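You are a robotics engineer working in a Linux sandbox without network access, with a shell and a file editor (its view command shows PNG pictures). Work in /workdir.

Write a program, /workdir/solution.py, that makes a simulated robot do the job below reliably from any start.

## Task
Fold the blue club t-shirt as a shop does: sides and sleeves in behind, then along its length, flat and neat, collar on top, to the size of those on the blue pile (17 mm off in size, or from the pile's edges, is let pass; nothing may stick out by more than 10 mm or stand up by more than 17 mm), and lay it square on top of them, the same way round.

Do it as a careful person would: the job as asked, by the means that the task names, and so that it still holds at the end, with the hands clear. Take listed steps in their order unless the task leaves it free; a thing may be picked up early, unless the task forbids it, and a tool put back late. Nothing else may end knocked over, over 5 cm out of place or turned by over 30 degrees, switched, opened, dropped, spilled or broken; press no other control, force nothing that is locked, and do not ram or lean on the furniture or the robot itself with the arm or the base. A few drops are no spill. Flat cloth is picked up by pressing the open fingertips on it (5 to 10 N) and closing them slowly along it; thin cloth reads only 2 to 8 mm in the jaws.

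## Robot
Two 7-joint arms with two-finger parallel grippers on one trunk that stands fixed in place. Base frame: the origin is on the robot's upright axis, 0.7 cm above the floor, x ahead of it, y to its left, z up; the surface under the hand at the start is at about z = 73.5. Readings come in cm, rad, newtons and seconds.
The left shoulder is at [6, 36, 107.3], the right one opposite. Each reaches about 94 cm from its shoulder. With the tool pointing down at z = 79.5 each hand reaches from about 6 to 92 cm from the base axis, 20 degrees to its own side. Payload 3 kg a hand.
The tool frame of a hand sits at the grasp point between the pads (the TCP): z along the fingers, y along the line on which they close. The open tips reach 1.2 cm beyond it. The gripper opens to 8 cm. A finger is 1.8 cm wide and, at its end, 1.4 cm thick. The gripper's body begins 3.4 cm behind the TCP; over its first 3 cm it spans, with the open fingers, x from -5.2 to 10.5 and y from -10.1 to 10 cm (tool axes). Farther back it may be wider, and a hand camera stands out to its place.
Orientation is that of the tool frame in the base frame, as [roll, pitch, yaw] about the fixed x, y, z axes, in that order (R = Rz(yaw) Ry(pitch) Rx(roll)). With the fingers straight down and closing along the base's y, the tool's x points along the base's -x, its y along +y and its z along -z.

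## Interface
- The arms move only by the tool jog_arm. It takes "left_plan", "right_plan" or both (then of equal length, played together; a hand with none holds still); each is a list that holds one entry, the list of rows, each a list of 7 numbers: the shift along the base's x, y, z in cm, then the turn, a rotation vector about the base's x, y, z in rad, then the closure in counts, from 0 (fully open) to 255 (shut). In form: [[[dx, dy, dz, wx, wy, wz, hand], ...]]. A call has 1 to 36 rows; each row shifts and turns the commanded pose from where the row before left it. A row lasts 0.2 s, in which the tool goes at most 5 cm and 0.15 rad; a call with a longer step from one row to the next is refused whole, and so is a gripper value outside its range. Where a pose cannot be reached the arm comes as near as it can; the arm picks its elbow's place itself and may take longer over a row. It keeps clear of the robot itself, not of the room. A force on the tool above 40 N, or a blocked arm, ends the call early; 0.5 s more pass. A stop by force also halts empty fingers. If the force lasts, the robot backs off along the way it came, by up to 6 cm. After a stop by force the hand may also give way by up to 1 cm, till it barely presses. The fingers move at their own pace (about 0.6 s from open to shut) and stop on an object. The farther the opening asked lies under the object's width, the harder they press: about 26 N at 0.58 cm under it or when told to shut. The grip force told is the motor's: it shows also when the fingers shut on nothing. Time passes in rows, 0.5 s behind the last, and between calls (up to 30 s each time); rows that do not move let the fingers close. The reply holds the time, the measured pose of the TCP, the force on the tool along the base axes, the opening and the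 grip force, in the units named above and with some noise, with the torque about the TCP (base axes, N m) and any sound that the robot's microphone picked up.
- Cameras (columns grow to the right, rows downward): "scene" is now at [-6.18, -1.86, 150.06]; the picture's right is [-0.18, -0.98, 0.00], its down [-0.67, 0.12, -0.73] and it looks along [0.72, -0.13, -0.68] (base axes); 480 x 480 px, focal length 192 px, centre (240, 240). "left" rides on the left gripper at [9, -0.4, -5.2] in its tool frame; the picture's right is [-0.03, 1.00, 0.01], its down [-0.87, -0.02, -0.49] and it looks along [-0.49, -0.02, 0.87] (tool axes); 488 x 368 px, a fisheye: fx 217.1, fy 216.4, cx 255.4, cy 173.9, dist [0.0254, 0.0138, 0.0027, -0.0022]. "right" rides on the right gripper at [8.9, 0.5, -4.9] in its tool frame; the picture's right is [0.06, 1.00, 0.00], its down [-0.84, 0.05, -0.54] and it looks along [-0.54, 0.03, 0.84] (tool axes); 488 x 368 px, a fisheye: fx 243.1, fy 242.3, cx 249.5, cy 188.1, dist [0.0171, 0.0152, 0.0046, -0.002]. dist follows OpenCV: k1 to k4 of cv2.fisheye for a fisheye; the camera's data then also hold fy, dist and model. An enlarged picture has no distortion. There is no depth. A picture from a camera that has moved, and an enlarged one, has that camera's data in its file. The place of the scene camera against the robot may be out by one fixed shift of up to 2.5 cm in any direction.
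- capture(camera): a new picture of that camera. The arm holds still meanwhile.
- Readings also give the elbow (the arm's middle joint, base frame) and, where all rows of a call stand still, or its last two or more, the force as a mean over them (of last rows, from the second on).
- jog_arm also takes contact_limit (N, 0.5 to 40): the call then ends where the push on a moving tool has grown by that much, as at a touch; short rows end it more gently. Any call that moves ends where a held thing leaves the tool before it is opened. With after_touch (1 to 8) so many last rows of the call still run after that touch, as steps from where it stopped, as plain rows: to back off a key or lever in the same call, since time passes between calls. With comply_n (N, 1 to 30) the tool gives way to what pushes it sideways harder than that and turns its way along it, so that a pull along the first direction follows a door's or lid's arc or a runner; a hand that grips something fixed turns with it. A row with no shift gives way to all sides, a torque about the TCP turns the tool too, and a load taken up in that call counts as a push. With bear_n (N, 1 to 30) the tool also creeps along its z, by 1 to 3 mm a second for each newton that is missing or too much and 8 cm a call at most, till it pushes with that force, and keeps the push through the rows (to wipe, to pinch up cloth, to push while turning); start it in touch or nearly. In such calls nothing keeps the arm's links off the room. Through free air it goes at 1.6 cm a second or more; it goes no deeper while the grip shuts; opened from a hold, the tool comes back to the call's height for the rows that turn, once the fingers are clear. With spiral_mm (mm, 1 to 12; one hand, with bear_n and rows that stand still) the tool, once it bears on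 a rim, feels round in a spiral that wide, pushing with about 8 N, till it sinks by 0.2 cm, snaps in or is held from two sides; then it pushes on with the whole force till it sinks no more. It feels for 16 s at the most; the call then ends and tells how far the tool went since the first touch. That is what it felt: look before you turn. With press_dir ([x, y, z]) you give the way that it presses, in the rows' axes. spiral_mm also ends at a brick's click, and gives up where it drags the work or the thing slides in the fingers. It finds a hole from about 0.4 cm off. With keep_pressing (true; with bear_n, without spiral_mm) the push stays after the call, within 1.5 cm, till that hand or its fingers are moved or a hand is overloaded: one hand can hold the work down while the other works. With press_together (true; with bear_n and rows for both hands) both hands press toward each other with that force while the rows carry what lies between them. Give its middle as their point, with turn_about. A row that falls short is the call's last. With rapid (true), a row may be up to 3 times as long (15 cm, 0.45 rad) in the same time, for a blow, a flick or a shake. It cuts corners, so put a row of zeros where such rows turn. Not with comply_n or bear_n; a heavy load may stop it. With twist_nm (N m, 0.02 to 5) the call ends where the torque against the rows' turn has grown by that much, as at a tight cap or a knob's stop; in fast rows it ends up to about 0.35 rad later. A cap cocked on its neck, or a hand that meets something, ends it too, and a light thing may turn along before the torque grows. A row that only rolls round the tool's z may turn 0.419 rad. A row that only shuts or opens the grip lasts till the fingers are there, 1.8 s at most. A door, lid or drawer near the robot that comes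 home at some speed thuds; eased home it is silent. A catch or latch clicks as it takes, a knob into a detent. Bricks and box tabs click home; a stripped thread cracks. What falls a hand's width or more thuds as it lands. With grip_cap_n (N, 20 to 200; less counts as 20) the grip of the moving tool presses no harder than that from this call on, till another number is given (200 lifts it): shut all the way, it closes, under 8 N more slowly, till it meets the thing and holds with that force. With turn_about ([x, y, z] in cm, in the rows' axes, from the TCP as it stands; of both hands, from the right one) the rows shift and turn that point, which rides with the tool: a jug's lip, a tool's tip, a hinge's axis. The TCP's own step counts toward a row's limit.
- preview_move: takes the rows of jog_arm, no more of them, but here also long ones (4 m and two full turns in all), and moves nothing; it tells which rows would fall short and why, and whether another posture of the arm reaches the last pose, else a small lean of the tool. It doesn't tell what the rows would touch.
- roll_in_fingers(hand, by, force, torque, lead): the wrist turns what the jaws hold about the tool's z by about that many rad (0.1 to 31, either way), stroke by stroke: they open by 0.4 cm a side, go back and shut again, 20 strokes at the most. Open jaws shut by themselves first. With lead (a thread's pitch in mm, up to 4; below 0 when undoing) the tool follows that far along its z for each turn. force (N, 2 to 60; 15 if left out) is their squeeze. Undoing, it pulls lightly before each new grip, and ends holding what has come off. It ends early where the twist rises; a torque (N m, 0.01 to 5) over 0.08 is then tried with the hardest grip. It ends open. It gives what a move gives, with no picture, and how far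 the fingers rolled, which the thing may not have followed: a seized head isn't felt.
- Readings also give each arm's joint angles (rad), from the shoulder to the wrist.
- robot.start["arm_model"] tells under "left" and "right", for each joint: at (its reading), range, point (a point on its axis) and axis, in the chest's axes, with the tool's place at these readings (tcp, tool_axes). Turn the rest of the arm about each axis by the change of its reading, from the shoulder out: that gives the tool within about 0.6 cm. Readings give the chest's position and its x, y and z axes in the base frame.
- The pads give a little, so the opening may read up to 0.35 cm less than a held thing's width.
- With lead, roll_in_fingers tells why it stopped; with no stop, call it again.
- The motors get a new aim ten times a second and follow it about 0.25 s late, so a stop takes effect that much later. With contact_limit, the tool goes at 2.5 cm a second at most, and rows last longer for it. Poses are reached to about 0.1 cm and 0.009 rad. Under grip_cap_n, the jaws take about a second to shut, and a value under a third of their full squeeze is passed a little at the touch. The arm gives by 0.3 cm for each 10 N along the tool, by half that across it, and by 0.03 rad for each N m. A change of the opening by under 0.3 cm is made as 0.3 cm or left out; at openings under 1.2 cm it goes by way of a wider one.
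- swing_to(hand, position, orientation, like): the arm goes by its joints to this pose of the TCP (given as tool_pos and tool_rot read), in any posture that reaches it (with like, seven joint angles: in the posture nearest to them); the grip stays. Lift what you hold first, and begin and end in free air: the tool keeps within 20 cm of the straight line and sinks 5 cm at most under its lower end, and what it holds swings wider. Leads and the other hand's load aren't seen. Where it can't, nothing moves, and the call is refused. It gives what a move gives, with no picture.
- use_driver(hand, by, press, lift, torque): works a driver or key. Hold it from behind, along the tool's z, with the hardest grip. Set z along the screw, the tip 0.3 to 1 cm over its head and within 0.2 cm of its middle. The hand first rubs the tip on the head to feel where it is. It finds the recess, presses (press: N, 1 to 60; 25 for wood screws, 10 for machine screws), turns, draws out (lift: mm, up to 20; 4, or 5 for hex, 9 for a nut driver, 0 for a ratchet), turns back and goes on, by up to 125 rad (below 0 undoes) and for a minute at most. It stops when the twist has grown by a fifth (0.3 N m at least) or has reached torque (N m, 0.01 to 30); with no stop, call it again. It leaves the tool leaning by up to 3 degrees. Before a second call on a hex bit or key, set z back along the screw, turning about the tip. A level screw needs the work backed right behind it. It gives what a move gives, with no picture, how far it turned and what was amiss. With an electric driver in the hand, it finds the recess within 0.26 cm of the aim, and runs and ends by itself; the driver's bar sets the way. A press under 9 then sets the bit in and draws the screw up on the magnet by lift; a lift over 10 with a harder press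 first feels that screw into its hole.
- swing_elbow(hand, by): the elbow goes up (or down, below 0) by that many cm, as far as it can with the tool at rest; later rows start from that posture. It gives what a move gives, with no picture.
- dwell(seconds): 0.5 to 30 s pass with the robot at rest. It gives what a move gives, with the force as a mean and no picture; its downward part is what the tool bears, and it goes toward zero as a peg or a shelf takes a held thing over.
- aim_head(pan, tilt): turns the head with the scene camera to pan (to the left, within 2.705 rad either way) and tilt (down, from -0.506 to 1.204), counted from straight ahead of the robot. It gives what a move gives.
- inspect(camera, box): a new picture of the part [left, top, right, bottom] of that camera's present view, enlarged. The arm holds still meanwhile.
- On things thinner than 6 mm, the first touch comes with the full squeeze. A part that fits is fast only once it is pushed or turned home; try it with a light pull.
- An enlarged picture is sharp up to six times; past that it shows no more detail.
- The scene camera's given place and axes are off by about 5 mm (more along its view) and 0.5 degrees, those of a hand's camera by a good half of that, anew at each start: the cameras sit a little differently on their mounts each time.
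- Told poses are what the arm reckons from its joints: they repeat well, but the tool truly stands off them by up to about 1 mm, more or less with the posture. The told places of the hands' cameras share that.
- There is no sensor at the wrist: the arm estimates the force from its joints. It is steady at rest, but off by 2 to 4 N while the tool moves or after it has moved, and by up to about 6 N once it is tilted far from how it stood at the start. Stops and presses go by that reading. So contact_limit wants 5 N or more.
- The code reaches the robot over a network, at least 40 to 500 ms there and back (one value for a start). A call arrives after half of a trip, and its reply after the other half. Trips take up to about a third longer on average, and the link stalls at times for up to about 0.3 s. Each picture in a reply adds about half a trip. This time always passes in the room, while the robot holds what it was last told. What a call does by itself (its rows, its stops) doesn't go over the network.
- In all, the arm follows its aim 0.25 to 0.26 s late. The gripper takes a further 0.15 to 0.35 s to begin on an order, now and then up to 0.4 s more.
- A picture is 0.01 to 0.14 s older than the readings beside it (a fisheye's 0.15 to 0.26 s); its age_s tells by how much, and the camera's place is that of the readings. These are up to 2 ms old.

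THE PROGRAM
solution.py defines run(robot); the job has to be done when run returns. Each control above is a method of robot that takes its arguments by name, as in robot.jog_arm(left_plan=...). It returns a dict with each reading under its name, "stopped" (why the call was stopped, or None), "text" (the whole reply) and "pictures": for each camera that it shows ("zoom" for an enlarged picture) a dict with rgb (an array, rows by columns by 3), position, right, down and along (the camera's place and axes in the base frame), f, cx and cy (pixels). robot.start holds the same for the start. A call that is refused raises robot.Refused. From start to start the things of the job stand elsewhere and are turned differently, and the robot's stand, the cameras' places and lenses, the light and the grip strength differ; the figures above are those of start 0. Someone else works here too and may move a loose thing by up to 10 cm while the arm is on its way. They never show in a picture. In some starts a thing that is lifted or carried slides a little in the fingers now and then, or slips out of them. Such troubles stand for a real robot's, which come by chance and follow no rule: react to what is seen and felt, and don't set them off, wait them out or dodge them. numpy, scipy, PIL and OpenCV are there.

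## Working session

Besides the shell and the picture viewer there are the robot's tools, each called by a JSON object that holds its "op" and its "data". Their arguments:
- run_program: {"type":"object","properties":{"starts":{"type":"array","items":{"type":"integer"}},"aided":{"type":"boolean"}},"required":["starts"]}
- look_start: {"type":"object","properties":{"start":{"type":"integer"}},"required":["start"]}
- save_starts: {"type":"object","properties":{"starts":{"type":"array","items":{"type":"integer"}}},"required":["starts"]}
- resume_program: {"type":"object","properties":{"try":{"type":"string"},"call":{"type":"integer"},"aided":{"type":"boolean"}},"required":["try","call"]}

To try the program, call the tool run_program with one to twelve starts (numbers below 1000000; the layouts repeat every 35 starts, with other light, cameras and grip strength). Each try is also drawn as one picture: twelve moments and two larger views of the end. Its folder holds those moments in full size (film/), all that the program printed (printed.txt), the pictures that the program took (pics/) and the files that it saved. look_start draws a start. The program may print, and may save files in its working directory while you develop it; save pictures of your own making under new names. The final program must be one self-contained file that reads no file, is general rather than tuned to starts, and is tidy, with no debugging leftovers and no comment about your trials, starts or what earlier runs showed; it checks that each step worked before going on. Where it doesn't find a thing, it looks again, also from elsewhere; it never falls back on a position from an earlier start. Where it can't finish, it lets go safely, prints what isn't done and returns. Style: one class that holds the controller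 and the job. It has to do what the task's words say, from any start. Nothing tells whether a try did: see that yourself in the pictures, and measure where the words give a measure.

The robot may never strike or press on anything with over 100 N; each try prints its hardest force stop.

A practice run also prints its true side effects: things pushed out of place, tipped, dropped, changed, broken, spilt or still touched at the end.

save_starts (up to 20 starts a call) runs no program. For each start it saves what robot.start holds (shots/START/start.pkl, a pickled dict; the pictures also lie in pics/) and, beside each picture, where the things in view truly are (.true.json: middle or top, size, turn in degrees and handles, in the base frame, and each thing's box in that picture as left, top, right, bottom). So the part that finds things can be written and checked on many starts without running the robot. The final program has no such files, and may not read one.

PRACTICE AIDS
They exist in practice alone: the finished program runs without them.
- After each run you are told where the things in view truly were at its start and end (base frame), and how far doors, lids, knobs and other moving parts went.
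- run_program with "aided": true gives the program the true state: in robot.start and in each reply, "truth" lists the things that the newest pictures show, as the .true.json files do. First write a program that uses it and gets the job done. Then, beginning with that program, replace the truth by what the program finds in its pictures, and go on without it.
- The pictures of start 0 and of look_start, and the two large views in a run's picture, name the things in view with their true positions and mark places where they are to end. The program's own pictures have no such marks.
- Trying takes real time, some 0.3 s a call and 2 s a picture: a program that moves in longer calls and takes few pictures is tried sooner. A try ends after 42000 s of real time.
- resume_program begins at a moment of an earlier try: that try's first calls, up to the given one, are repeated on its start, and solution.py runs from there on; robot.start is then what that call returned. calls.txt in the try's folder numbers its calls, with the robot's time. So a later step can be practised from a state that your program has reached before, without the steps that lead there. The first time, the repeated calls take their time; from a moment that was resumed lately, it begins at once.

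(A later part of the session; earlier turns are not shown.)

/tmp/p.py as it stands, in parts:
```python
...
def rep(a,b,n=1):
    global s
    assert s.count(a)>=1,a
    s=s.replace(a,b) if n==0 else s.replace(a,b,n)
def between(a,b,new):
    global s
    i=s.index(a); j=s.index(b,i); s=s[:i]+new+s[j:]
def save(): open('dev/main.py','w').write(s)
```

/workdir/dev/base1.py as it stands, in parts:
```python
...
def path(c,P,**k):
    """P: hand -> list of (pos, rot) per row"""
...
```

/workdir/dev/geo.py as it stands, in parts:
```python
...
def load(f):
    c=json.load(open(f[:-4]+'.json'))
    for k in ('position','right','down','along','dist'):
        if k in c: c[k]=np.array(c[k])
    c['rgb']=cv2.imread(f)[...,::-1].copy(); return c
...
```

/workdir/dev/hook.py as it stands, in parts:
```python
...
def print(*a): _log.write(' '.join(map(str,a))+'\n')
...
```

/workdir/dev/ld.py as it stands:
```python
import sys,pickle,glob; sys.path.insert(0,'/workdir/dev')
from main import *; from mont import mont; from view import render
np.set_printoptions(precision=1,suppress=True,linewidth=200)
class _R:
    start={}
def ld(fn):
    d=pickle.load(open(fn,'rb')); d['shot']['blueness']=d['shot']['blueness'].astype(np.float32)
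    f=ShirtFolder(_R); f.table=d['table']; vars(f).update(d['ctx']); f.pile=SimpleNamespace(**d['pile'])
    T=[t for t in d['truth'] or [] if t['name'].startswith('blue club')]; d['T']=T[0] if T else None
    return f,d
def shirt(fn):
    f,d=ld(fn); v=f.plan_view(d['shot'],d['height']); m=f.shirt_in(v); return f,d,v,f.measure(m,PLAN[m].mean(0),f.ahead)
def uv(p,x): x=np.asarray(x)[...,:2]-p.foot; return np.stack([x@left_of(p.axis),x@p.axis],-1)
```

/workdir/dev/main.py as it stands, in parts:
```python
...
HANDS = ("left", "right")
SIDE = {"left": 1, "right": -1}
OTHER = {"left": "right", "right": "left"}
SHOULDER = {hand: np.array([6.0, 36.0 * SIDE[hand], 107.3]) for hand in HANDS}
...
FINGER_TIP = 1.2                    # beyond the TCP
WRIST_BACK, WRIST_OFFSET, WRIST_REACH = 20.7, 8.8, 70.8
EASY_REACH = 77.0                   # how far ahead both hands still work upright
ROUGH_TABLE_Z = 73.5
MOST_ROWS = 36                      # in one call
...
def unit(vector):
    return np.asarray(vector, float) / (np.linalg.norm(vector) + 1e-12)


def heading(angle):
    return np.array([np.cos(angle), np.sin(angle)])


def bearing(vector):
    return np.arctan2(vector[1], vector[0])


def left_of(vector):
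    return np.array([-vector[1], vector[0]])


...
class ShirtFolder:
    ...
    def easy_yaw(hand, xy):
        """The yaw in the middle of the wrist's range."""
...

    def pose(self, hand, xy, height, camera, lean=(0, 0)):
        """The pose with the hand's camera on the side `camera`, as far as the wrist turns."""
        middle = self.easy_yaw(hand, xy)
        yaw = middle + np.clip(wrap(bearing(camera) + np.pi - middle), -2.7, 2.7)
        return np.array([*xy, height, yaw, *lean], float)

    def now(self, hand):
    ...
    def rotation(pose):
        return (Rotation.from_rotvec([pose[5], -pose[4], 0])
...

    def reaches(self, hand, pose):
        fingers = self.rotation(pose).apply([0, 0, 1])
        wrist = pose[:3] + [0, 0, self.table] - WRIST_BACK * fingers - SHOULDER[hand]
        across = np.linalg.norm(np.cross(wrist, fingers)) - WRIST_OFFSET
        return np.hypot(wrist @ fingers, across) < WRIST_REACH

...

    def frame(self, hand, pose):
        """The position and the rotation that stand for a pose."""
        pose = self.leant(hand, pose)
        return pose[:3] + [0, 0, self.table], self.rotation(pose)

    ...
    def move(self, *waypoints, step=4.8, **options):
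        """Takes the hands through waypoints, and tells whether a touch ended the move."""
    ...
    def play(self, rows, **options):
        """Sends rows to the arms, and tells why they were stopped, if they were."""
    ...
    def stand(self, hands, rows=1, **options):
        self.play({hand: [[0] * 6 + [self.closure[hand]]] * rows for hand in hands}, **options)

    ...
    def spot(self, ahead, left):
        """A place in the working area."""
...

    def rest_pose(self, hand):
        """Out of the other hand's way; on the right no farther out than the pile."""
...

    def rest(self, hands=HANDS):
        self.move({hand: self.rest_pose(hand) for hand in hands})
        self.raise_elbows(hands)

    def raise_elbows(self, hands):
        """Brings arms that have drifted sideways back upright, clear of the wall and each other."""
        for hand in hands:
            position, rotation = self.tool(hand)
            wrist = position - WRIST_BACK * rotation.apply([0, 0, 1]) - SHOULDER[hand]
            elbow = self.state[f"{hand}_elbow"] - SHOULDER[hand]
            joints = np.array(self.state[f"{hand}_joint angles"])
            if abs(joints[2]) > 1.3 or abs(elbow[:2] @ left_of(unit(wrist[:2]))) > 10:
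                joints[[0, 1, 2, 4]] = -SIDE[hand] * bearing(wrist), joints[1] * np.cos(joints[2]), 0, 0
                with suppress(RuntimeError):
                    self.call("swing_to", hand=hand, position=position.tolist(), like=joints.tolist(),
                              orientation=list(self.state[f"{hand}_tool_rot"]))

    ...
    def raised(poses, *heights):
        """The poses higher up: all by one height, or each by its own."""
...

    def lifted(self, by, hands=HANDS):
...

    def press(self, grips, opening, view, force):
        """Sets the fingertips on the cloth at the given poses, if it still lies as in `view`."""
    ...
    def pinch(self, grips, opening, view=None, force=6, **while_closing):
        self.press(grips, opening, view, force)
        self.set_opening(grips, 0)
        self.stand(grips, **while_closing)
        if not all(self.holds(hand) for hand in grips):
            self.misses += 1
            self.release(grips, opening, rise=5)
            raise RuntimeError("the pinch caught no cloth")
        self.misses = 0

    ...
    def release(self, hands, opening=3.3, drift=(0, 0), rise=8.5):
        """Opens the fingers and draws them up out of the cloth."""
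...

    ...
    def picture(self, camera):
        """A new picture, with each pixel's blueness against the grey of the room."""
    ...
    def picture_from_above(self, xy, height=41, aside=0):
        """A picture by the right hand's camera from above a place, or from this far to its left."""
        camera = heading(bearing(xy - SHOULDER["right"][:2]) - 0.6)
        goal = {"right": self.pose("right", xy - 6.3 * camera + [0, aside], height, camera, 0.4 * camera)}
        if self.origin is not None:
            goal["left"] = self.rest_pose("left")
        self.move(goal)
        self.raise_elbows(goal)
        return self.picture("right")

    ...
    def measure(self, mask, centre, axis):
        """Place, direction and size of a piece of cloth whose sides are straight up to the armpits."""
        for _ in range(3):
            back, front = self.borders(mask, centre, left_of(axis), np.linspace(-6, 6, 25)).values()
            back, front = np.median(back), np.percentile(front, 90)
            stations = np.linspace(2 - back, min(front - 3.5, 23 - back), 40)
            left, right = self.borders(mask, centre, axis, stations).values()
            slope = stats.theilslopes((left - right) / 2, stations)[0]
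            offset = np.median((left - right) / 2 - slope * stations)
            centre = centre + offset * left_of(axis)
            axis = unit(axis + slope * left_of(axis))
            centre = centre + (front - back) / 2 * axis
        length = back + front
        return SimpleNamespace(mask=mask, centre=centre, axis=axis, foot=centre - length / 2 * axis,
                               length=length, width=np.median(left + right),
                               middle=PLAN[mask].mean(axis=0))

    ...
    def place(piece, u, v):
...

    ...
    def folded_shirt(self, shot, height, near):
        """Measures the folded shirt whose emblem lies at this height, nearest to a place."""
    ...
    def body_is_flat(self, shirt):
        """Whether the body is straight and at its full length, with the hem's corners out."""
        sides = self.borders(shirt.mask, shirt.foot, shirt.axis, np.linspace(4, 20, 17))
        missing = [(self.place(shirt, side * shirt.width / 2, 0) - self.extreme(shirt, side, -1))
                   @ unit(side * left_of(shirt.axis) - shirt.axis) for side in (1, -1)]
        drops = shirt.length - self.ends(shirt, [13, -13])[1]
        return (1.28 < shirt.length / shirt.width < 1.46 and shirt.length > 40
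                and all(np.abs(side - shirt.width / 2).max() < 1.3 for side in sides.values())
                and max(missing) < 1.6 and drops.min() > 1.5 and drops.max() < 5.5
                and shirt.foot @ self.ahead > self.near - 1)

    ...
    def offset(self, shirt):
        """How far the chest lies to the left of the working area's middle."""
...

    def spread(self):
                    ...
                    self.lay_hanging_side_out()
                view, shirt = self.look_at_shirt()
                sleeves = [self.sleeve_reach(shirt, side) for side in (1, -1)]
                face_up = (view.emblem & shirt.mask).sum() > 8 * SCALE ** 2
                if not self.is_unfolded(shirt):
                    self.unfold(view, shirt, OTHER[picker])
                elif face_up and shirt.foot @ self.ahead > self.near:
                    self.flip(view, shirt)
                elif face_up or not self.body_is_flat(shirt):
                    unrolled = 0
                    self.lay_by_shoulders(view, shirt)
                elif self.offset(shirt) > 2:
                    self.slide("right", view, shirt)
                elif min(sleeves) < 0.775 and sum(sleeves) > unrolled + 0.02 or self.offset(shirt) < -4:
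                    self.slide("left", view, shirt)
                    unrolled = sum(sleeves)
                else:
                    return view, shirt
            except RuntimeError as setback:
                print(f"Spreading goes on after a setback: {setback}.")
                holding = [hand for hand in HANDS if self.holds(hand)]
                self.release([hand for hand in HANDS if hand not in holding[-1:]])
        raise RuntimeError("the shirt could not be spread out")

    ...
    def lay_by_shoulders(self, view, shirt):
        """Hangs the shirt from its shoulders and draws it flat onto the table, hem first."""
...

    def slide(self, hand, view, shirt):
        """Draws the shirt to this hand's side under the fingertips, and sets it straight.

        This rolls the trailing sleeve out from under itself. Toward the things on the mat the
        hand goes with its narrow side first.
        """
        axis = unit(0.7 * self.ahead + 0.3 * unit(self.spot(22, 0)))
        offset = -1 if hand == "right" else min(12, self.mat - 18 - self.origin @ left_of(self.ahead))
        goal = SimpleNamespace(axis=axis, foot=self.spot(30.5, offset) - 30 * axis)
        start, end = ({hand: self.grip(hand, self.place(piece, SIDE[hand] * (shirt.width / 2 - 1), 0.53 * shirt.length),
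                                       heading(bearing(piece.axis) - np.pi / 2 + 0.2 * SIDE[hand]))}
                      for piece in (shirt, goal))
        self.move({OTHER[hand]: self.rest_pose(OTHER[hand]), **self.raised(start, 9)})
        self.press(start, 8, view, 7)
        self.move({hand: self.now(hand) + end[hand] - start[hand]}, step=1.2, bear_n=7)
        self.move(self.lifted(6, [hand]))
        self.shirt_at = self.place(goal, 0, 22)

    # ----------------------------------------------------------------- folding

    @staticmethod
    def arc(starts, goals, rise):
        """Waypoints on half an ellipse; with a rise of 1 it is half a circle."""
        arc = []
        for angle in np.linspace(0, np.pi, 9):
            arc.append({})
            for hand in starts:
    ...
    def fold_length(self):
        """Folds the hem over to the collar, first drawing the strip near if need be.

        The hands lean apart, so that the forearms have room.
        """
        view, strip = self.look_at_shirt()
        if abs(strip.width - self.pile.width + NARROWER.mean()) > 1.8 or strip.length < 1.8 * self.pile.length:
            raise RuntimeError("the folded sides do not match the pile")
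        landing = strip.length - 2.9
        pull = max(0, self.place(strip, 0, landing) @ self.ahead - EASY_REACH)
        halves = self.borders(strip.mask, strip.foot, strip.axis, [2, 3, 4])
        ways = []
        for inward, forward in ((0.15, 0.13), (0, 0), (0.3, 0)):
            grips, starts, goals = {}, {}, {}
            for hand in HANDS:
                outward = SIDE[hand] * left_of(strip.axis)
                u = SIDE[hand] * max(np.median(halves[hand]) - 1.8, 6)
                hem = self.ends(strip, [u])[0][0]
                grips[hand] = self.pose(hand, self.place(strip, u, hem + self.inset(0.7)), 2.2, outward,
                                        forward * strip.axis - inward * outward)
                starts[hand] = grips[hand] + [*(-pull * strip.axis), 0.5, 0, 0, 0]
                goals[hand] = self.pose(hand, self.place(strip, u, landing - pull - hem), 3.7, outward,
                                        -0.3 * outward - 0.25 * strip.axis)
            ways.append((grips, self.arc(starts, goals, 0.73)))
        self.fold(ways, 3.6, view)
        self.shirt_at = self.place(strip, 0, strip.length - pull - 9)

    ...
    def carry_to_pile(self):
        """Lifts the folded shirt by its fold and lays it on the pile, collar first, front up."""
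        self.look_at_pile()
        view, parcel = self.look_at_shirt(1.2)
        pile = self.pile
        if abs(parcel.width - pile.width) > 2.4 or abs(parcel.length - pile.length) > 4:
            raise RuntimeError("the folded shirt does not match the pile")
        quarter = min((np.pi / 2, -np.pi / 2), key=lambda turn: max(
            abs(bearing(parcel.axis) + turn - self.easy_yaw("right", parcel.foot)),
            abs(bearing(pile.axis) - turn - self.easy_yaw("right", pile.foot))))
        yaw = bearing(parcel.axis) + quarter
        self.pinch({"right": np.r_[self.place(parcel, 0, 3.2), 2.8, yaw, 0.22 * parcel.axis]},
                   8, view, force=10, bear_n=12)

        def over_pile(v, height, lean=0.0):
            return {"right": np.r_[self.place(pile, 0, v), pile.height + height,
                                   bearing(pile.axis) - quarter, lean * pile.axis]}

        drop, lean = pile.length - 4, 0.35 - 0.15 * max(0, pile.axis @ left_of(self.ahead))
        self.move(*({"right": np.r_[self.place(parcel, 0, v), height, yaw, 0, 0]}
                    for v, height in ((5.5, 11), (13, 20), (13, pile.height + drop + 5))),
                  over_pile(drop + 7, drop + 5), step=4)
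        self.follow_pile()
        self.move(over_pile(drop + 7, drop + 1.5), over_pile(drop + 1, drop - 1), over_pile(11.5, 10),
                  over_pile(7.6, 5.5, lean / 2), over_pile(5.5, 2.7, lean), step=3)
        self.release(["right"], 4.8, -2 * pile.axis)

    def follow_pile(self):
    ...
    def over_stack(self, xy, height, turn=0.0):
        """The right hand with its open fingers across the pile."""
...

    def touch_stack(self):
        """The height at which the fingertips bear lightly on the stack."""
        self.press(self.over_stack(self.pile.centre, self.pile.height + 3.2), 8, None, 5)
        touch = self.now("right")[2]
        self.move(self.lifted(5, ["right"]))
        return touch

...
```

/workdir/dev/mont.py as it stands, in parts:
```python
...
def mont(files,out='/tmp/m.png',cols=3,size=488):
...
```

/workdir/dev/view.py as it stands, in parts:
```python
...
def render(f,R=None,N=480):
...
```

```bash
cd /workdir && cat dev/t6.py; cat > /tmp/fl2.py <<'E'
import sys; sys.path.insert(0,'/workdir/dev')
from ld import *
ims=[]
for r in sys.argv[1:]:
    fs=sorted(glob.glob(r+'/v*_shirt.pkl'))
    f,d,v,s=shirt(fs[-2]); f2,d2,v2,p=shirt(fs[-1])
    T,T2=d['T'],d2['T']
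    pull=max(0, f.place(s,0,s.length-2.9)@f.ahead-77)
    print(r[5:],'L%.1f pull %.1f'%(s.length,pull),'neck',uv(s,T['neck'])[1].round(1),'->',uv(s,T2['neck']),'hem',uv(s,T['own_corners'][:2])[:,1],'->',uv(s,T2['own_corners'][:2]).ravel(),'fold',uv(s,p.foot)[1].round(1),'far',uv(s,f.place(p,0,p.length))[1].round(1),'grips',uv(s,np.array(d['pinch'])[:2,:2]).ravel(),np.array(d['pinch'])[0,4:].round(2))
    ims+=[render(fs[-1],R=15)]
mont(ims,cols=4,size=380)
E
python3 /tmp/fl2.py runs/031_start{19,31,6} runs/039_start{38,58,62,69}
```

```text
exec(open('dev/ld.py').read())
for run in sys.argv[1:]:
    st=glob.glob(run+'/v*stack.pkl')
    if not st: continue
    A=[shirt(x) for x in sorted(glob.glob(run+'/v*shirt.pkl'))[-4:]]; g,k=ld(sorted(st)[-1]); pl=g.pile
    if not k['T']: continue
    print(run[5:],end=' ')
    for f,d,v,s in [a for a in A if a[3].length>35][-1:]:
        b=f.borders(s.mask,s.foot,s.axis,[3,20,37]); print('strip L%.1f W'%s.length,b['left']+b['right'],'neck',uv(s,d['T']['neck']),'top %.1f'%(d['T']['top_z']-f.table),end=' ')
    for f,e,v,p in A[-1:]: print('parcel L%.1f W%.1f neck'%(p.length,p.width),uv(p,e['T']['neck']),'hem',uv(p,e['T']['own_corners'][:2])[:,1],'top %.1f'%(e['T']['top_z']-f.table),end='')
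    T=k['T']; m=g.plan_view(k['shot'],5.2).cloth; pl.mask=m; b=g.ends(pl,[6,0,-6])[0]; sd=g.borders(m,pl.foot,pl.axis,[2,9,16]); P=[t for t in k['truth'] if 'folded' in t['name']]
    S=lambda c:sorted(uv(pl,c).round(1).tolist(),key=lambda q:(q[1]>9,q[0]))
    print('\n   pile L%.1f W%.1f | fold'%(pl.length,pl.width),b,'sides',sd['left'],sd['right'],'neck',uv(pl,T['neck']),'hem',uv(pl,T['own_corners'][:2])[:,1],'top %.1f'%(T['top_z']-g.table),'\n   corners',S(T['corners']),'pile',P and S(max(P,key=lambda t:t['top_z'])['corners']))
031_start19 L43.7 pull 0.9 neck 41.7 -> [-0.2 40.3] hem [0.5 0.5] -> [ 0.9 41.8  2.7 41.4] fold 21.7 far 43.5 grips [ 5.3  0.1 -5.3  0.7] [-0.  -0.3]
031_start31 L42.7 pull 6.3 neck 42.1 -> [ 1.2 35. ] hem [0.5 1.2] -> [ 0.4 35.7 -0.2 35.1] fold 15.2 far 36.0 grips [ 5.3 -0.2 -5.3  0.7] [-0.  -0.3]
031_start6 L43.7 pull 0.0 neck 42.3 -> [-0.2 41.3] hem [0.1 0.7] -> [-3.4 42.8  1.4 42.2] fold 21.7 far 43.1 grips [ 6.   0.3 -6.2  0.4] [-0.  -0.3]
039_start38 L43.5 pull 2.2 neck 41.6 -> [ 0.1 39.1] hem [0.6 0.9] -> [-0.1 41.4  2.4 40.8] fold 20.2 far 42.4 grips [ 6.2  0.2 -6.1  0.9] [ 0.1 -0.1]
039_start58 L42.9 pull 0.1 neck 41.6 -> [-0.5 41.3] hem [ 0.3 -0.3] -> [-2.9 41.7  1.7 41.9] fold 21.8 far 42.6 grips [ 6.4  0.3 -6.6  0.5] [ 0.1 -0.2]
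039_start62 L43.3 pull 4.0 neck 42.5 -> [-2.2 38.3] hem [1.3 1. ] -> [-0.3 37.1  0.6 37.4] fold 17.3 far 38.7 grips [ 6.3  0.7 -6.4  0.4] [ 0.2 -0.1]
039_start69 L43.4 pull 12.0 neck 42.4 -> [-2.2 30.1] hem [0.9 0.2] -> [ 0.5 29.6  3.2 29.6] fold 9.5 far 31.0 grips [ 6.6  0.1 -6.4  0.6] [ 0.1 -0.1]
```

View /tmp/m.png

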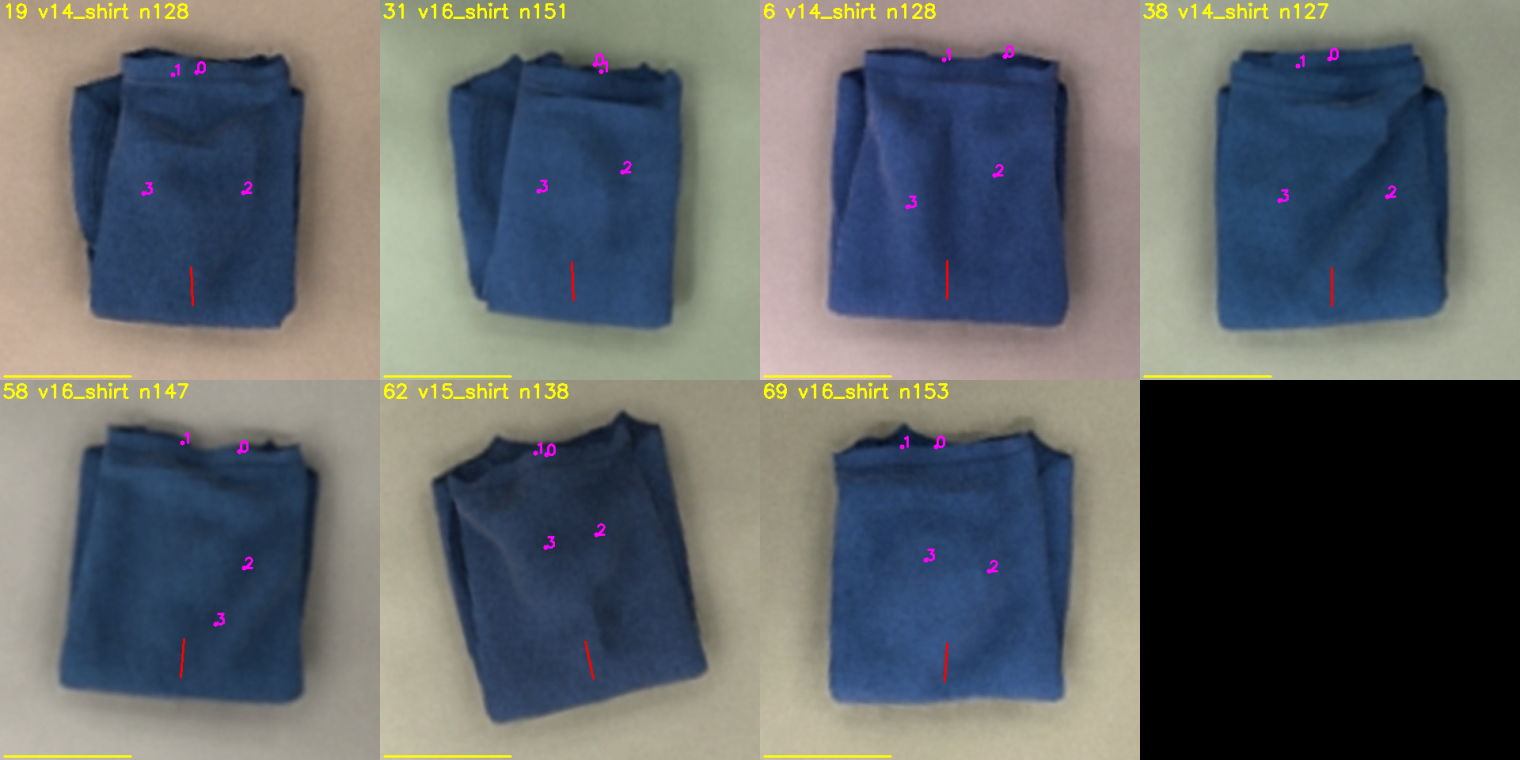

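```bash
cd /workdir && for r in runs/031_start{19,31,6} runs/039_start{38,58,62,69}; do echo $r; sed -n '/^fold_length/,/^carry/p' $r/log.txt | grep -E "pinch" | cut -c1-130; grep stack $r/log.txt | grep ang | tail -1 | cut -c1-100; n=$(sed -n '/^fold_length/,/^carry/p' $r/log.txt | grep -E "pinch" | awk '{print $2}'); grep -E "^($((n+1))) " $r/arm.txt | cut -c20-230; done
```

```text
runs/031_start19
    pinch 120 diff 0.07 l [37.9  5.   1.7] lean0.30 F2 w0.26 r [38.  -5.3  1.6] lean0.30 F7 w0.31 dt 6.7
    stack 171 off [ 0.5 -0.7] emb [ 0.8 -0. ] ang 1.9 L22.8 W17.7 top 7.2
ll 36 [78.2  2.3  3.7 -1.6 -0.1 -0.4] e[ 38.  28. 108.] q[ 0.1  1.3  0.5  0.9 -0.2  1.  -1.3] | [76.7 -8.1  3.5  1.5 -0.2  0.3] e[ 38. -31. 110.] q[ 0.   1.3  0.6  0.9 -0.2  1.2 -1.2]
runs/031_start31
    pinch 143 diff 0.03 l [44.6  1.4  1.6] lean0.30 F4 w0.22 r [44.6 -8.7  1.7] lean0.30 F4 w0.25 dt 7.1
    stack 173 off [ 0.2 -0.2] emb [-0.3  0.8] ang 1.4 L22.8 W17.2 top 7.1
ll 34 [79.  -1.2  3.5 -1.7  0.  -0.4] e[ 37.  27. 108.] q[ 0.2  1.3  0.5  0.8 -0.1  0.9 -1.3] | [ 77.3 -11.7   3.6   1.5  -0.2   0.3] e[ 38. -32. 111.] q[ 0.   1.2  0.5  1.  -0.1  1.2 -1.2]
runs/031_start6
    pinch 120 diff 0.05 l [38.  16.4  1.8] lean0.31 F3 w0.25 r [37.6  4.5  1.8] lean0.30 F5 w0.30 dt 7.5
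    stack 145 off [ 0.  -0.4] emb [-0.4  0.3] ang -2.8 L22.4 W18.6 top 6.9
ll 32 [78.8 14.2  3.7 -1.6 -0.2 -0.3] e[ 38.  32. 110.] q[ 0.   1.2  0.4  0.9 -0.   1.2 -1.4] | [77.9  2.1  3.3  1.5 -0.   0.4] e[ 37. -26. 108.] q[ 0.2  1.3  0.5  0.8 -0.   0.9 -1.2]
runs/039_start38
    pinch 119 diff 0.04 l [38.6 15.2  1.6] lean0.21 F6 w0.41 r [39.3  3.1  1.7] lean0.20 F3 w0.43 dt 7.4
    stack 149 off [-0.1 -0. ] emb [-1.1  0.6] ang -1.5 L21.7 W17.9 top 6.9
ll 35 [77.2 15.6  3.7 -1.6 -0.3 -0.3] e[ 38.  35. 112.] q[-0.1  1.2  0.5  1.  -0.1  1.2 -1.3] | [76.5  3.1  3.7  1.6 -0.1  0.4] e[ 36. -25. 110.] q[ 0.3  1.2  0.3  0.9  0.2  0.9 -1.3]
runs/039_start58
    pinch 139 diff 0.06 l [39.4 13.2  1.9] lean0.20 F4 w0.28 r [38.4  0.6  1.6] lean0.20 F4 w0.31 dt 7.5
ll 36 [79.   9.1  3.6 -1.7 -0.2 -0.3] e[ 38.  31. 110.] q[ 0.   1.3  0.5  0.9 -0.2  1.1 -1.4] | [77.4 -3.9  3.5  1.5 -0.2  0.3] e[ 37. -28. 110.] q[ 0.2  1.2  0.3  0.9  0.1  1.1 -1.2]
runs/039_start62
    pinch 129 diff 0.06 l [37.9 21.7  1.6] lean0.20 F5 w0.26 r [40.2  9.4  1.8] lean0.20 F1 w0.19 dt 8.2
    stack 180 off [ 0.9 -0. ] emb [1.5 1.7] ang -3.7 L24.2 W18.3 top 6.5
ll 35 [72.6 29.4  3.6 -1.4 -0.2 -0.3] e[ 35.  23. 116.] q[-2.5 -1.1  2.3  1.4  1.1  1.3 -1.9] | [75.6 16.9  3.6  1.8  0.3  0.7] e[ 35. -22. 102.] q[ 0.3  1.5  0.8  0.8 -0.4  0.3 -1.4]
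runs/039_start69
    pinch 145 diff 0.05 l [50.3 11.   1.6] lean0.20 F2 w0.18 r [50.9 -1.9  1.8] lean0.21 F5 w0.31 dt 6.2
    stack 170 off [0.  2.6] emb [-2.1  6.7] ang 8.0 L25.7 W17.1 top 8.2
ll 42 [79.3 10.5  3.5 -1.6 -0.2 -0.3] e[ 38.  31. 108.] q[ 0.   1.3  0.5  0.8 -0.1  1.2 -1.3] | [78.4 -2.5  3.4  1.6 -0.1  0.4] e[ 37. -26. 109.] q[ 0.3  1.3  0.2  0.8  0.2  1.  -1.4]
```

```bash
cd /workdir && for r in runs/039*; do grep -m1 -E "^ +> [0-9]+ jog_arm stopped" $r/log.txt | cut -c1-170; done; grep -m1 table runs/039_start38/log.txt | cut -c1-60; head -5 runs/039_start38/arm.txt | cut -d'|' -f1; sed -n 6,8p runs/039_start38/calls.txt | cut -c1-200; grep "^1[0-4] " runs/039_start58/arm.txt | cut -c1-24,100-220; python3 - <<'E'
import pickle,numpy as np
st=pickle.load(open('/workdir/shots/0/start.pkl','rb'))
for h in('left','right'): print(np.round(st['arm_model'][h]['range'],2).tolist())
E
```

```text
      > 7 jog_arm stopped in row 17 (left hand): the force on the tool passed its limit at 40 N (the readings are from after the stop); the commande
      > 158 jog_arm stopped in row 1 (right hand): the force on the tool passed its limit at 43 N (the readings are from after the stop); the commande
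    table 75.10 yaw 2.5 near 25.3 mat 38.5 origin [38.5  8.7
2 jog_a t2.6 wall 99 [47.  23.  33.  -0.  -0.2  0. ] e[  7.  35. 140.] q[ 0.2 -0.2  0.1  2.3  0.1  1.3  0.2] 
6 jog_a t6.9 wall 26 [41.8 30.8  4.8  0.  -0.  -0. ] e[ 21.  34. 136.] q[ 0.1  0.2  0.   2.8 -0.   0.1  0.2] 
7 jog_a t11.0 wall 26 [41.8 30.8  2.8  0.  -0.  -0. ] e[ 23.  34. 135.] q[ 0.1  0.3  0.   2.8 -0.   0.1  0.2] 
8 jog_a t15.6 wall 26 [56.  46.  29.9 -1.6 -0.  -0. ] e[ 11.  38. 139.] q[ 0.2 -0.1 -0.4  2.2 -0.   1.  -1.7] 
9 jog_a t20.8 wall 16 [56.  46.1 29.9 -1.6 -0.  -0. ] e[ 11.  38. 139.] q[ 0.2 -0.1 -0.4  2.2 -0.   1.  -1.7] 
6 6.9 s jog_arm
7 11.0 s jog_arm
8 15.6 s jog_arm
11 jog_a t22.7 wall 22 [  1.  -1.7] | [39.5 -9.8 28.1  2.7  0.4 -0.2] e[  2. -38. 140.] q[ 0.7 -0.4  0.1  2.6 -0.5  0.8 -1.6]
13 jog_a t25.3 wall 14 [  1.  -1.7] | [ 39.6 -27.4  28.    2.7   0.4  -0.2] e[ -7. -44. 136.] q[ 0.5 -0.7 -0.2  2.9 -0.6  0.8 -1.9]
[[-2.86, 2.86], [-1.73, 1.73], [-2.86, 2.86], [0.1, 3.04], [-2.86, 2.86], [-0.58, 3.12], [-3.65, 2.08]]
[[-2.86, 2.86], [-1.73, 1.73], [-2.86, 2.86], [0.1, 3.04], [-2.86, 2.86], [-0.58, 3.12], [-3.65, 2.08]]
```

```bash
cd /workdir && cp dev/main.py dev/main_039.py && cat dev/p.py dev/res.py dev/build.sh dev/zs.sh && python3 - <<'E'
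exec(open('dev/p.py').read())
between('    def slide(self, hand, view, shirt):','    # ----------------------------------------------------------------- folding','''    def slide(self, view, shirt, offset):
        """Draws the shirt sideways to this offset under one hand's fingertips, and straightens it.

        This rolls the trailing sleeve out from under itself. Either hand has its camera on the
        right, away from the things on the mat.
        """
        hand = "left" if offset > self.offset(shirt) else "right"
        straight = bearing(0.7 * self.ahead + 0.3 * unit(self.spot(22, 0)))
        turn = np.clip(straight - bearing(shirt.axis), -0.1, 0.1)
        axis = heading(bearing(shirt.axis) + turn)
        goal = SimpleNamespace(axis=axis, foot=self.spot(30.5, offset) - 30 * axis)
        u, v = SIDE[hand] * shirt.width / 2, 0.53 * shirt.length
        square = bearing(shirt.axis) + np.pi / 2
        yaw = min(square, self.easy_yaw(hand, self.place(shirt, u, v)) + WRIST_RANGE)
        u -= SIDE[hand] * (1.3 + 4.7 * np.sin(square - yaw))
        while not self.reaches(hand, np.r_[self.place(shirt, u, v), 1.2, yaw, 0, 0]) and v > 8:
            v -= 0.5
        start = {hand: np.r_[self.place(shirt, u, v), 1.8, yaw, 0, 0]}
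        shift = self.place(goal, u, v) - self.place(shirt, u, v)
        self.move({OTHER[hand]: self.rest_pose(OTHER[hand]), **self.raised(start, 9)})
        self.press(start, 8, view, 7)
        self.move({hand: self.now(hand) + [*shift, 0, turn, 0, 0]}, step=1.2, bear_n=7)
        self.move(self.lifted(6, [hand]))
        self.shirt_at = self.place(goal, 0, 22)

''')
rep("WRIST_BACK, WRIST_OFFSET, WRIST_REACH = 20.7, 8.8, 70.8\n","WRIST_BACK, WRIST_OFFSET, WRIST_REACH = 20.7, 8.8, 70.8\nWRIST_RANGE = 2.7                   # of the yaw, either way\n")
rep("middle), -2.7, 2.7)","middle), -WRIST_RANGE, WRIST_RANGE)")
between('                elif face_up or not self.body_is_flat(shirt):','                else:\n                    return view, shirt','''                elif self.offset(shirt) > 7:
                    self.slide(view, shirt, -1)
                elif face_up or not self.body_is_flat(shirt):
                    unrolled = 0
                    self.lay_by_shoulders(view, shirt)
                elif min(sleeves) < 0.775 and sum(sleeves) > unrolled + 0.02:
                    self.slide(view, shirt, min(12, self.mat - 18 - self.origin @ left_of(self.ahead)))
                    unrolled = sum(sleeves)
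                elif not -5 < self.offset(shirt) < 2.5:
                    self.slide(view, shirt, -1)
''')
rep("(1.28 < shirt.length / shirt.width","(1.265 < shirt.length / shirt.width")
rep("max(missing) < 1.6","max(missing) < 2")
rep('''        self.play({hand: [[0] * 6 + [self.closure[hand]]] * rows for hand in hands}, **options)''','''        return self.play({hand: [[0] * 6 + [self.closure[hand]]] * rows for hand in hands}, **options)''')
rep('''        self.stand(grips, **while_closing)
''','''        for _ in range(3):
            if not self.stand(grips, **while_closing):
                break
''')
save()
E
sed -n '/def spread/,/could not be spread/p' dev/main.py
```

```text
import re
s=open('dev/main.py').read()
def rep(a,b,n=1):
    global s
    assert s.count(a)>=1,a
    s=s.replace(a,b) if n==0 else s.replace(a,b,n)
def between(a,b,new):
    global s
    i=s.index(a); j=s.index(b,i); s=s[:i]+new+s[j:]
def save(): open('dev/main.py','w').write(s)
# usage: res.py ctx.pkl < body   -> builds solution.py that restores ctx and runs body(d)
import sys,pickle,numpy as np,textwrap
d=pickle.load(open(sys.argv[1],'rb'))
L=lambda v: 'np.array(%r)'%v.tolist() if isinstance(v,np.ndarray) else repr(float(v))
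s=open('dev/main.py').read()+open('dev/hook.py').read()
s+='def body(d):\n'+textwrap.indent(sys.stdin.read(),'    ')
s+='\ndef run(robot):\n    d=Dev(robot); d.table=%r\n'%float(d['table'])
for k,v in d['ctx'].items(): s+='    d.%s=%s\n'%(k,L(v))
s+='    d.pile=SimpleNamespace(%s)\n'%','.join('%s=%s'%(k,L(v)) for k,v in d['pile'].items())
s+='''    d.state.setdefault('arm_model',{h:{'range':[[-3.648,2.077]]*7} for h in HANDS})
    for h in HANDS: d.closure[h]=255 if d.state[h+'_gripper_force']>5 else max(0,round(255*(1-d.state[h+'_gripper_width']/8)))
    go(d,lambda:body(d))
'''
open('solution.py','w').write(s)
cd /workdir; cat dev/main.py dev/hook.py > solution.py; echo "$1" >> solution.py; python3 -c "import ast;ast.parse(open('solution.py').read())"
cd /workdir; r=$(ls -d runs/* | tail -1); grep -v "^  File\|^    [a-z~. =_]*[(~^]\|    truth" $r/log.txt | cut -c1-170; python3 dev/view.py 1 400 $(ls $r/v*stack.pkl | tail -1); cp /tmp/m.png /tmp/a.png; python3 dev/z.py 400 $(ls $r/pics/*zoom.png | wc -l) $r; python3 -c "
import cv2,numpy as np; cv2.imwrite('/tmp/m.png',np.hstack([cv2.imread('/tmp/m.png'),cv2.imread('/tmp/a.png')]))"; python3 dev/t6.py $r
    def spread(self):
        """Works the shirt from any state till it lies flat on its face, hem toward the robot."""
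        picker, unrolled = "left", 0
        for _ in range(30):
            try:
                holding = [hand for hand in HANDS if self.holds(hand)]
                if holding:
                    picker = holding[-1]
                    self.draw_out(picker)
                    self.pinch_far_corner(picker)
                    self.lay_hanging_side_out()
                view, shirt = self.look_at_shirt()
                sleeves = [self.sleeve_reach(shirt, side) for side in (1, -1)]
                face_up = (view.emblem & shirt.mask).sum() > 8 * SCALE ** 2
                if not self.is_unfolded(shirt):
                    self.unfold(view, shirt, OTHER[picker])
                elif face_up and shirt.foot @ self.ahead > self.near:
                    self.flip(view, shirt)
                elif self.offset(shirt) > 7:
                    self.slide(view, shirt, -1)
                elif face_up or not self.body_is_flat(shirt):
                    unrolled = 0
                    self.lay_by_shoulders(view, shirt)
                elif min(sleeves) < 0.775 and sum(sleeves) > unrolled + 0.02:
                    self.slide(view, shirt, min(12, self.mat - 18 - self.origin @ left_of(self.ahead)))
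                    unrolled = sum(sleeves)
                elif not -5 < self.offset(shirt) < 2.5:
                    self.slide(view, shirt, -1)
                else:
                    return view, shirt
            except RuntimeError as setback:
                print(f"Spreading goes on after a setback: {setback}.")
                holding = [hand for hand in HANDS if self.holds(hand)]
                self.release([hand for hand in HANDS if hand not in holding[-1:]])
        raise RuntimeError("the shirt could not be spread out")
```

```bash
cd /workdir && python3 - <<'E'
exec(open('dev/p.py').read())
rep("elif self.offset(shirt) > 7:","elif self.offset(shirt) > 6:")
rep("WRIST_BACK, WRIST_OFFSET, WRIST_REACH = 20.7, 8.8, 70.8\n","WRIST_BACK, WRIST_OFFSET = 20.7, 8.8\nWRIST_NEAREST, WRIST_FARTHEST = 24.5, 70.8\n")
between('    def reaches(self, hand, pose):','    def frame(self, hand, pose):','''    def stretch(self, hand, pose):
        """How far the wrist is from the shoulder."""
        fingers = self.rotation(pose).apply([0, 0, 1])
        wrist = pose[:3] + [0, 0, self.table] - WRIST_BACK * fingers - SHOULDER[hand]
        return np.hypot(wrist @ fingers, np.linalg.norm(np.cross(wrist, fingers)) - WRIST_OFFSET)

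    def reaches(self, hand, pose):
        return WRIST_NEAREST < self.stretch(hand, pose) < WRIST_FARTHEST

    def leant(self, hand, pose, way=None):
        """The pose, leaning as much as the reach demands: along the arm, unless a way is given."""
        way = unit(pose[:2] - SHOULDER[hand][:2]) if way is None else way
        for extra in np.arange(0, 0.86, 0.02) * np.sign(self.stretch(hand, pose) - WRIST_NEAREST):
            leaning = pose + [0, 0, 0, 0, *(extra * way)]
            if self.reaches(hand, leaning):
                break
        return leaning

''')
rep('''            if abs(joints[2]) > 1.3 or abs(elbow[:2] @ left_of(unit(wrist[:2]))) > 10:
''','''            if np.abs(joints[[2, 4]]).max() > 1.3 or abs(elbow[:2] @ left_of(unit(wrist[:2]))) > 10:
''')
rep("landing = strip.length - 2.9","landing = 2 * (strip.length - self.pile.length) - 1.3")
rep('''        self.release(["right"], 4.8, -2 * pile.axis)
''','''        self.release(["right"], 4.8, -2 * pile.axis, rise=6)
''')
rep('''        self.press(self.over_stack(self.pile.centre, self.pile.height + 3.2), 8, None, 5)
''','''        self.travel(self.over_stack(self.pile.centre, self.pile.height + 14))
        self.press(self.over_stack(self.pile.centre, self.pile.height + 3.2), 8, None, 5)
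''')
between('    def rest(self, hands=HANDS):','    def raise_elbows','''    def rest(self, hands=HANDS):
        self.travel({hand: self.rest_pose(hand) for hand in hands})

    def travel(self, goal):
        """Takes empty hands through free air, with a second try in a better posture."""
        try:
            self.move(goal)
        except RuntimeError:
            self.raise_elbows(goal)
            self.move(goal)
        self.raise_elbows(goal)

''')
rep('''        self.move(goal)
        self.raise_elbows(goal)
        return self.picture("right")''','''        self.travel(goal)
        return self.picture("right")''')
save()
E
for r in runs/031* runs/039*; do grep -h "^    pile\|table" $r/log.txt | grep -o " L[0-9.]* W[0-9.]* h[0-9.]*" | tail -1; done | tr '\n' ';'; sed -n '/def square_up/,/def persist/p' dev/main.py | head -5; for r in runs/031_start{19,31,6}; do grep "stack.*ang" $r/log.txt | cut -c1-90; echo; done
```

```text
 L21.7 W18.2 h3.06; L21.9 W18.2 h3.03; L22.0 W18.3 h3.68; L21.7 W18.1 h4.12; L21.5 W18.0 h3.22; L22.0 W18.3 h2.97; L21.8 W18.0 h3.54; L21.9 W18.3 h3.76; L22.0 W18.2 h3.11; L21.9 W18.3 h3.51; L21.7 W18.1 h3.96; L22.0 W18.3 h3.23; L21.7 W18.2 h3.18; L21.5 W18.0 h3.64; L21.7 W18.2 h3.43; L22.1 W18.4 h3.37;    def square_up(self, touch):
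        """Nudges the shirt till it lies square on the pile, and checks its edges."""
        pile = self.pile
        for nudges_left in range(5, -1, -1):
            stack = self.folded_shirt(self.picture_from_above(pile.centre, 30), pile.height + 2.4, pile.centre)
    stack 146 off [ 0.6 -0.9] emb [ 1.1 -0.4] ang 4.6 L22.6 W17.8 top 7.2
    stack 151 off [ 0.5 -0.7] emb [ 0.8 -0. ] ang 2.1 L22.7 W17.7 top 7.2
    stack 156 off [ 0.5 -0.7] emb [ 0.8 -0. ] ang 2.3 L22.7 W17.7 top 7.2
    stack 161 off [ 0.5 -0.7] emb [ 0.8 -0. ] ang 2.2 L22.7 W17.7 top 7.2
    stack 166 off [ 0.5 -0.7] emb [ 0.9 -0. ] ang 2.1 L22.7 W17.7 top 7.2
    stack 171 off [ 0.5 -0.7] emb [ 0.8 -0. ] ang 1.9 L22.8 W17.7 top 7.2

    stack 168 off [ 0.1 -0.3] emb [-0.4  0.8] ang 4.6 L22.9 W17.1 top 7.2
    stack 173 off [ 0.2 -0.2] emb [-0.3  0.8] ang 1.4 L22.8 W17.2 top 7.1

    stack 145 off [ 0.  -0.4] emb [-0.4  0.3] ang -2.8 L22.4 W18.6 top 6.9
```

```bash
cd /workdir && ls runs/039_start62/*.pkl | tail -3; python3 dev/res.py runs/039_start62/v17_stack.pkl <<'E'
pile=d.pile; touch=6.2
def look():
    st=d.folded_shirt(d.picture_from_above(pile.centre,30),pile.height+2.4,pile.centre)
    print('     truth',[uv(pile,t['centre']) for t in d.state['truth'] if 't-shirt' in t['name'] and np.linalg.norm(t['centre'][:2]-pile.centre)<8])
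    return st
st=look()
for depth,du,dv in ((0.1,-2.5,0),(-0.15,-1.5,0),(-0.15,1.5,0),(-0.15,0,1.5),(-0.15,0,-1.5),(-0.4,-1.5,0),(-0.4,0,1.5),(-0.4,0,-2.5)):
    start=st.centre-pile.axis; end=start+du*left_of(pile.axis)+dv*pile.axis
    d.move(*(d.over_stack(start,touch+h) for h in (8,1.5)));f0=np.array(d.state['right_force'])
    d.move(d.over_stack(start,touch+depth),step=0.5); f1=np.array(d.state['right_force'])
    d.move(d.over_stack(end,touch+depth),step=0.4); print(depth,du,dv,f1-f0,d.state['right_force']-f0,d.now('right')[2].round(2))
    d.move(d.lifted(5,['right'])); st=look()
E
```

```text
runs/039_start62/v15_shirt.pkl
runs/039_start62/v16_over.pkl
runs/039_start62/v17_stack.pkl
```

{"op": "resume_program", "data": {"try": "039_start62", "call": 153, "aided": true}}

```text
start 62: the program ran to its end; ended at 472 s after 52 calls; force stops 0; side effects: none; picture: runs/040_start62/film.png
truly, at the start (base frame, cm): blue club t-shirt middle [54.8, 15.2, 75.9], its own corners (two of the hem, then the upper outer ends) [[56.6, 14.8, 73.5], [52.4, 19.9, 73.5], [49.7, 23.2, 73.9], [62.4, 8.9, 73.4]], the middle of its top edge [53.0, 26.5, 73.5], 24% lying open; red spare spool middle [38.0, 49.6, 75.2], turned -137.0 degrees; pink leader spool middle [46.9, 53.1, 75.2], turned -106.0 degrees; blue washer tub middle [33.2, 56.5, 75.3], turned -53.0 degrees; amber oil dropper middle [48.5, 61.7, 77.5], turned -86.0 degrees; green cleaner bottle middle [59.1, 59.5, 77.9], turned -21.0 degrees; purple wax stick middle [42.8, 65.3, 76.1], turned -100.0 degrees; yellow grease jar middle [37.1, 65.3, 75.3], turned -95.0 degrees; orange bearing carton middle [29.2, 65.7, 75.4], turned -68.0 degrees; folded club t-shirt middle [69.2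, -18.7, 76.3]; white swab tube middle [58.0, 69.2, 76.9], turned -56.0 degrees; folded club t-shirt middle [69.1, -19.5, 74.3]
truly, at the end (base frame, cm): blue club t-shirt middle [67.0, -19.0, 78.0], its own corners (two of the hem, then the upper outer ends) [[72.4, -12.3, 77.5], [74.4, -18.2, 77.6], [67.0, -14.1, 77.6], [71.7, -17.3, 77.9]], the middle of its top edge [76.4, -10.1, 77.6], 30% lying open; green cleaner bottle middle [59.1, 59.5, 77.9], turned -21.0 degrees; folded club t-shirt middle [69.1, -18.7, 76.0]; amber oil dropper middle [48.5, 61.7, 77.5], turned -86.0 degrees; pink leader spool middle [46.9, 53.1, 75.2], turned -106.0 degrees; white swab tube middle [58.0, 69.2, 76.9], turned -56.0 degrees; folded club t-shirt middle [69.1, -19.5, 74.2]; purple wax stick middle [42.8, 65.3, 76.1], turned -100.0 degrees; red spare spool middle [38.0, 49.6, 75.2], turned -137.0 degrees; yellow grease jar middle [37.1, 65.3, 75.3], turned -95.0 degrees; blue washer tub middle [33.2, 56.5, 75.3], turned -53.0 degrees; orange bearing carton middle [29.2, 65.7, 75.4], turned -68.0 degrees
```

```bash
cd /workdir && grep -v "truth {" runs/040_start62/log.txt | sed 's/array//g' | cut -c1-110
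```

```text
    stack 2 off [0.9 0. ] emb [1.7 1.8] ang -3.4 L24.3 W18.5 top 6.5
     truth [([0.6, 9.1]), ([-0.4, 10.8]), ([-1. , 10.3])]
0.1 -2.5 0 [ 0.5 -1.  -0.4] [ 0.7 -0.2  0.7] 6.31
    stack 8 off [ 0.8 -0.1] emb [1.3 1.8] ang -4.4 L24.1 W18.4 top 6.6
     truth [([0.4, 9.1]), ([-0.4, 10.8]), ([-1. , 10.3])]
-0.15 -1.5 0 [ 1.5 -0.6  1.3] [-1.8 -0.2  0.6] 6.05
    stack 14 off [ 0.7 -0.1] emb [1.1 1.8] ang -4.1 L24.3 W18.2 top 6.7
     truth [([0.4, 9.1]), ([-0.4, 10.8]), ([-1. , 10.3])]
-0.15 1.5 0 [ 2.  -1.4  0.9] [ 2.6 -2.1  1.1] 5.98
    stack 20 off [ 1.  -0.1] emb [2.1 1.6] ang -4.3 L24.1 W18.7 top 6.7
     truth [([0.9, 9.1]), ([-0.4, 10.8]), ([-1. , 10.3])]
-0.15 0 1.5 [-0.3  0.9  4.4] [-1.4  0.9  2.5] 6.04
    stack 26 off [1.  0.1] emb [2.1 2. ] ang -4.8 L24.3 W18.6 top 6.8
     truth [([0.8, 9.3]), ([-0.4, 10.8]), ([-1. , 10.3])]
-0.15 0 -1.5 [1.8 2.2 1.4] [ 2.5  3.5 -0.8] 6.11
    stack 32 off [ 1.1 -0. ] emb [2.  1.8] ang -4.3 L24.4 W18.6 top 6.6
     truth [([0.8, 9.1]), ([-0.4, 10.8]), ([-1. , 10.3])]
-0.4 -1.5 0 [ 0.6 -0.5  2.9] [-2.6 -0.3  1.3] 5.79
    stack 38 off [ 0.8 -0. ] emb [1.5 1.8] ang -4.2 L24.4 W18.4 top 6.5
     truth [([0.7, 9.1]), ([-0.4, 10.8]), ([-1. , 10.3])]
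-0.4 0 1.5 [-1.9 -0.8  0.5] [-2.6  0.8 -0.9] 5.78
    stack 44 off [0.9 0.2] emb [1.7 2.1] ang -5.8 L24.4 W18.4 top 6.7
     truth [([0.7, 9.3]), ([-0.4, 10.9]), ([-1. , 10.3])]
-0.4 0 -2.5 [2.  0.9 1.2] [ 2.4  0.2 -1.1] 5.82
    stack 50 off [ 0.9 -0.1] emb [1.7 1.6] ang -5.6 L24.2 W18.4 top 6.5
     truth [([0.7, 9.1]), ([-0.4, 10.8]), ([-1. , 10.3])]
end n50 t471 real327
```

```bash
cd /workdir && python3 dev/res.py runs/039_start62/v17_stack.pkl <<'E'
pile=d.pile; touch=6.2
def look():
    st=d.folded_shirt(d.picture_from_above(pile.centre,30),pile.height+2.4,pile.centre)
    print('     truth',[np.r_[uv(pile,t['centre']),t['top_z']-d.table] for t in d.state['truth'] if 't-shirt' in t['name'] and np.linalg.norm(t['centre'][:2]-pile.centre)<8])
    return st
st=look()
for depth,du,dv in ((-0.8,-1.5,0),(-0.8,0,1.5),(-1.2,0,-1.5),(-1.2,1.5,0),(-1.6,-1.5,0),(-1.6,0,1.5)):
    start=st.centre-pile.axis; end=start+du*left_of(pile.axis)+dv*pile.axis
    d.move(*(d.over_stack(start,touch+h) for h in (8,1.5)));f0=np.array(d.state['right_force'])
    d.move(d.over_stack(start,touch+depth),step=0.5); f1=np.array(d.state['right_force'])
    d.move(d.over_stack(end,touch+depth),step=0.4); print(depth,du,dv,f0[2],f1-f0,d.state['right_force']-f0,d.now('right')[2].round(2))
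    d.move(d.lifted(5,['right'])); st=look()
E
```

```text
(no output)
```

{"op": "resume_program", "data": {"try": "039_start62", "call": 153, "aided": true}}

```text
start 62: the program ran to its end; ended at 447 s after 40 calls; force stops 0; side effects: none; picture: runs/041_start62/film.png
truly, at the start (base frame, cm): blue club t-shirt middle [54.8, 15.2, 75.9], its own corners (two of the hem, then the upper outer ends) [[56.6, 14.8, 73.5], [52.4, 19.9, 73.5], [49.7, 23.2, 73.9], [62.4, 8.9, 73.4]], the middle of its top edge [53.0, 26.5, 73.5], 24% lying open; red spare spool middle [38.0, 49.6, 75.2], turned -137.0 degrees; pink leader spool middle [46.9, 53.1, 75.2], turned -106.0 degrees; blue washer tub middle [33.2, 56.5, 75.3], turned -53.0 degrees; amber oil dropper middle [48.5, 61.7, 77.5], turned -86.0 degrees; green cleaner bottle middle [59.1, 59.5, 77.9], turned -21.0 degrees; purple wax stick middle [42.8, 65.3, 76.1], turned -100.0 degrees; yellow grease jar middle [37.1, 65.3, 75.3], turned -95.0 degrees; orange bearing carton middle [29.2, 65.7, 75.4], turned -68.0 degrees; folded club t-shirt middle [69.2, -18.7, 76.3]; white swab tube middle [58.0, 69.2, 76.9], turned -56.0 degrees; folded club t-shirt middle [69.1, -19.5, 74.3]
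truly, at the end (base frame, cm): blue club t-shirt middle [67.5, -19.0, 77.8], its own corners (two of the hem, then the upper outer ends) [[72.8, -12.2, 77.4], [74.7, -18.2, 77.1], [67.4, -14.1, 77.2], [72.2, -17.2, 77.5]], the middle of its top edge [76.7, -10.0, 77.6], 29% lying open; green cleaner bottle middle [59.1, 59.5, 77.9], turned -21.0 degrees; folded club t-shirt middle [69.3, -18.7, 75.9]; amber oil dropper middle [48.5, 61.7, 77.5], turned -86.0 degrees; pink leader spool middle [46.9, 53.1, 75.2], turned -106.0 degrees; white swab tube middle [58.0, 69.2, 76.9], turned -56.0 degrees; folded club t-shirt middle [69.2, -19.5, 74.2]; purple wax stick middle [42.8, 65.3, 76.1], turned -100.0 degrees; red spare spool middle [38.0, 49.6, 75.2], turned -137.0 degrees; yellow grease jar middle [37.1, 65.3, 75.3], turned -95.0 degrees; blue washer tub middle [33.2, 56.5, 75.3], turned -53.0 degrees; orange bearing carton middle [29.2, 65.7, 75.4], turned -68.0 degrees
```

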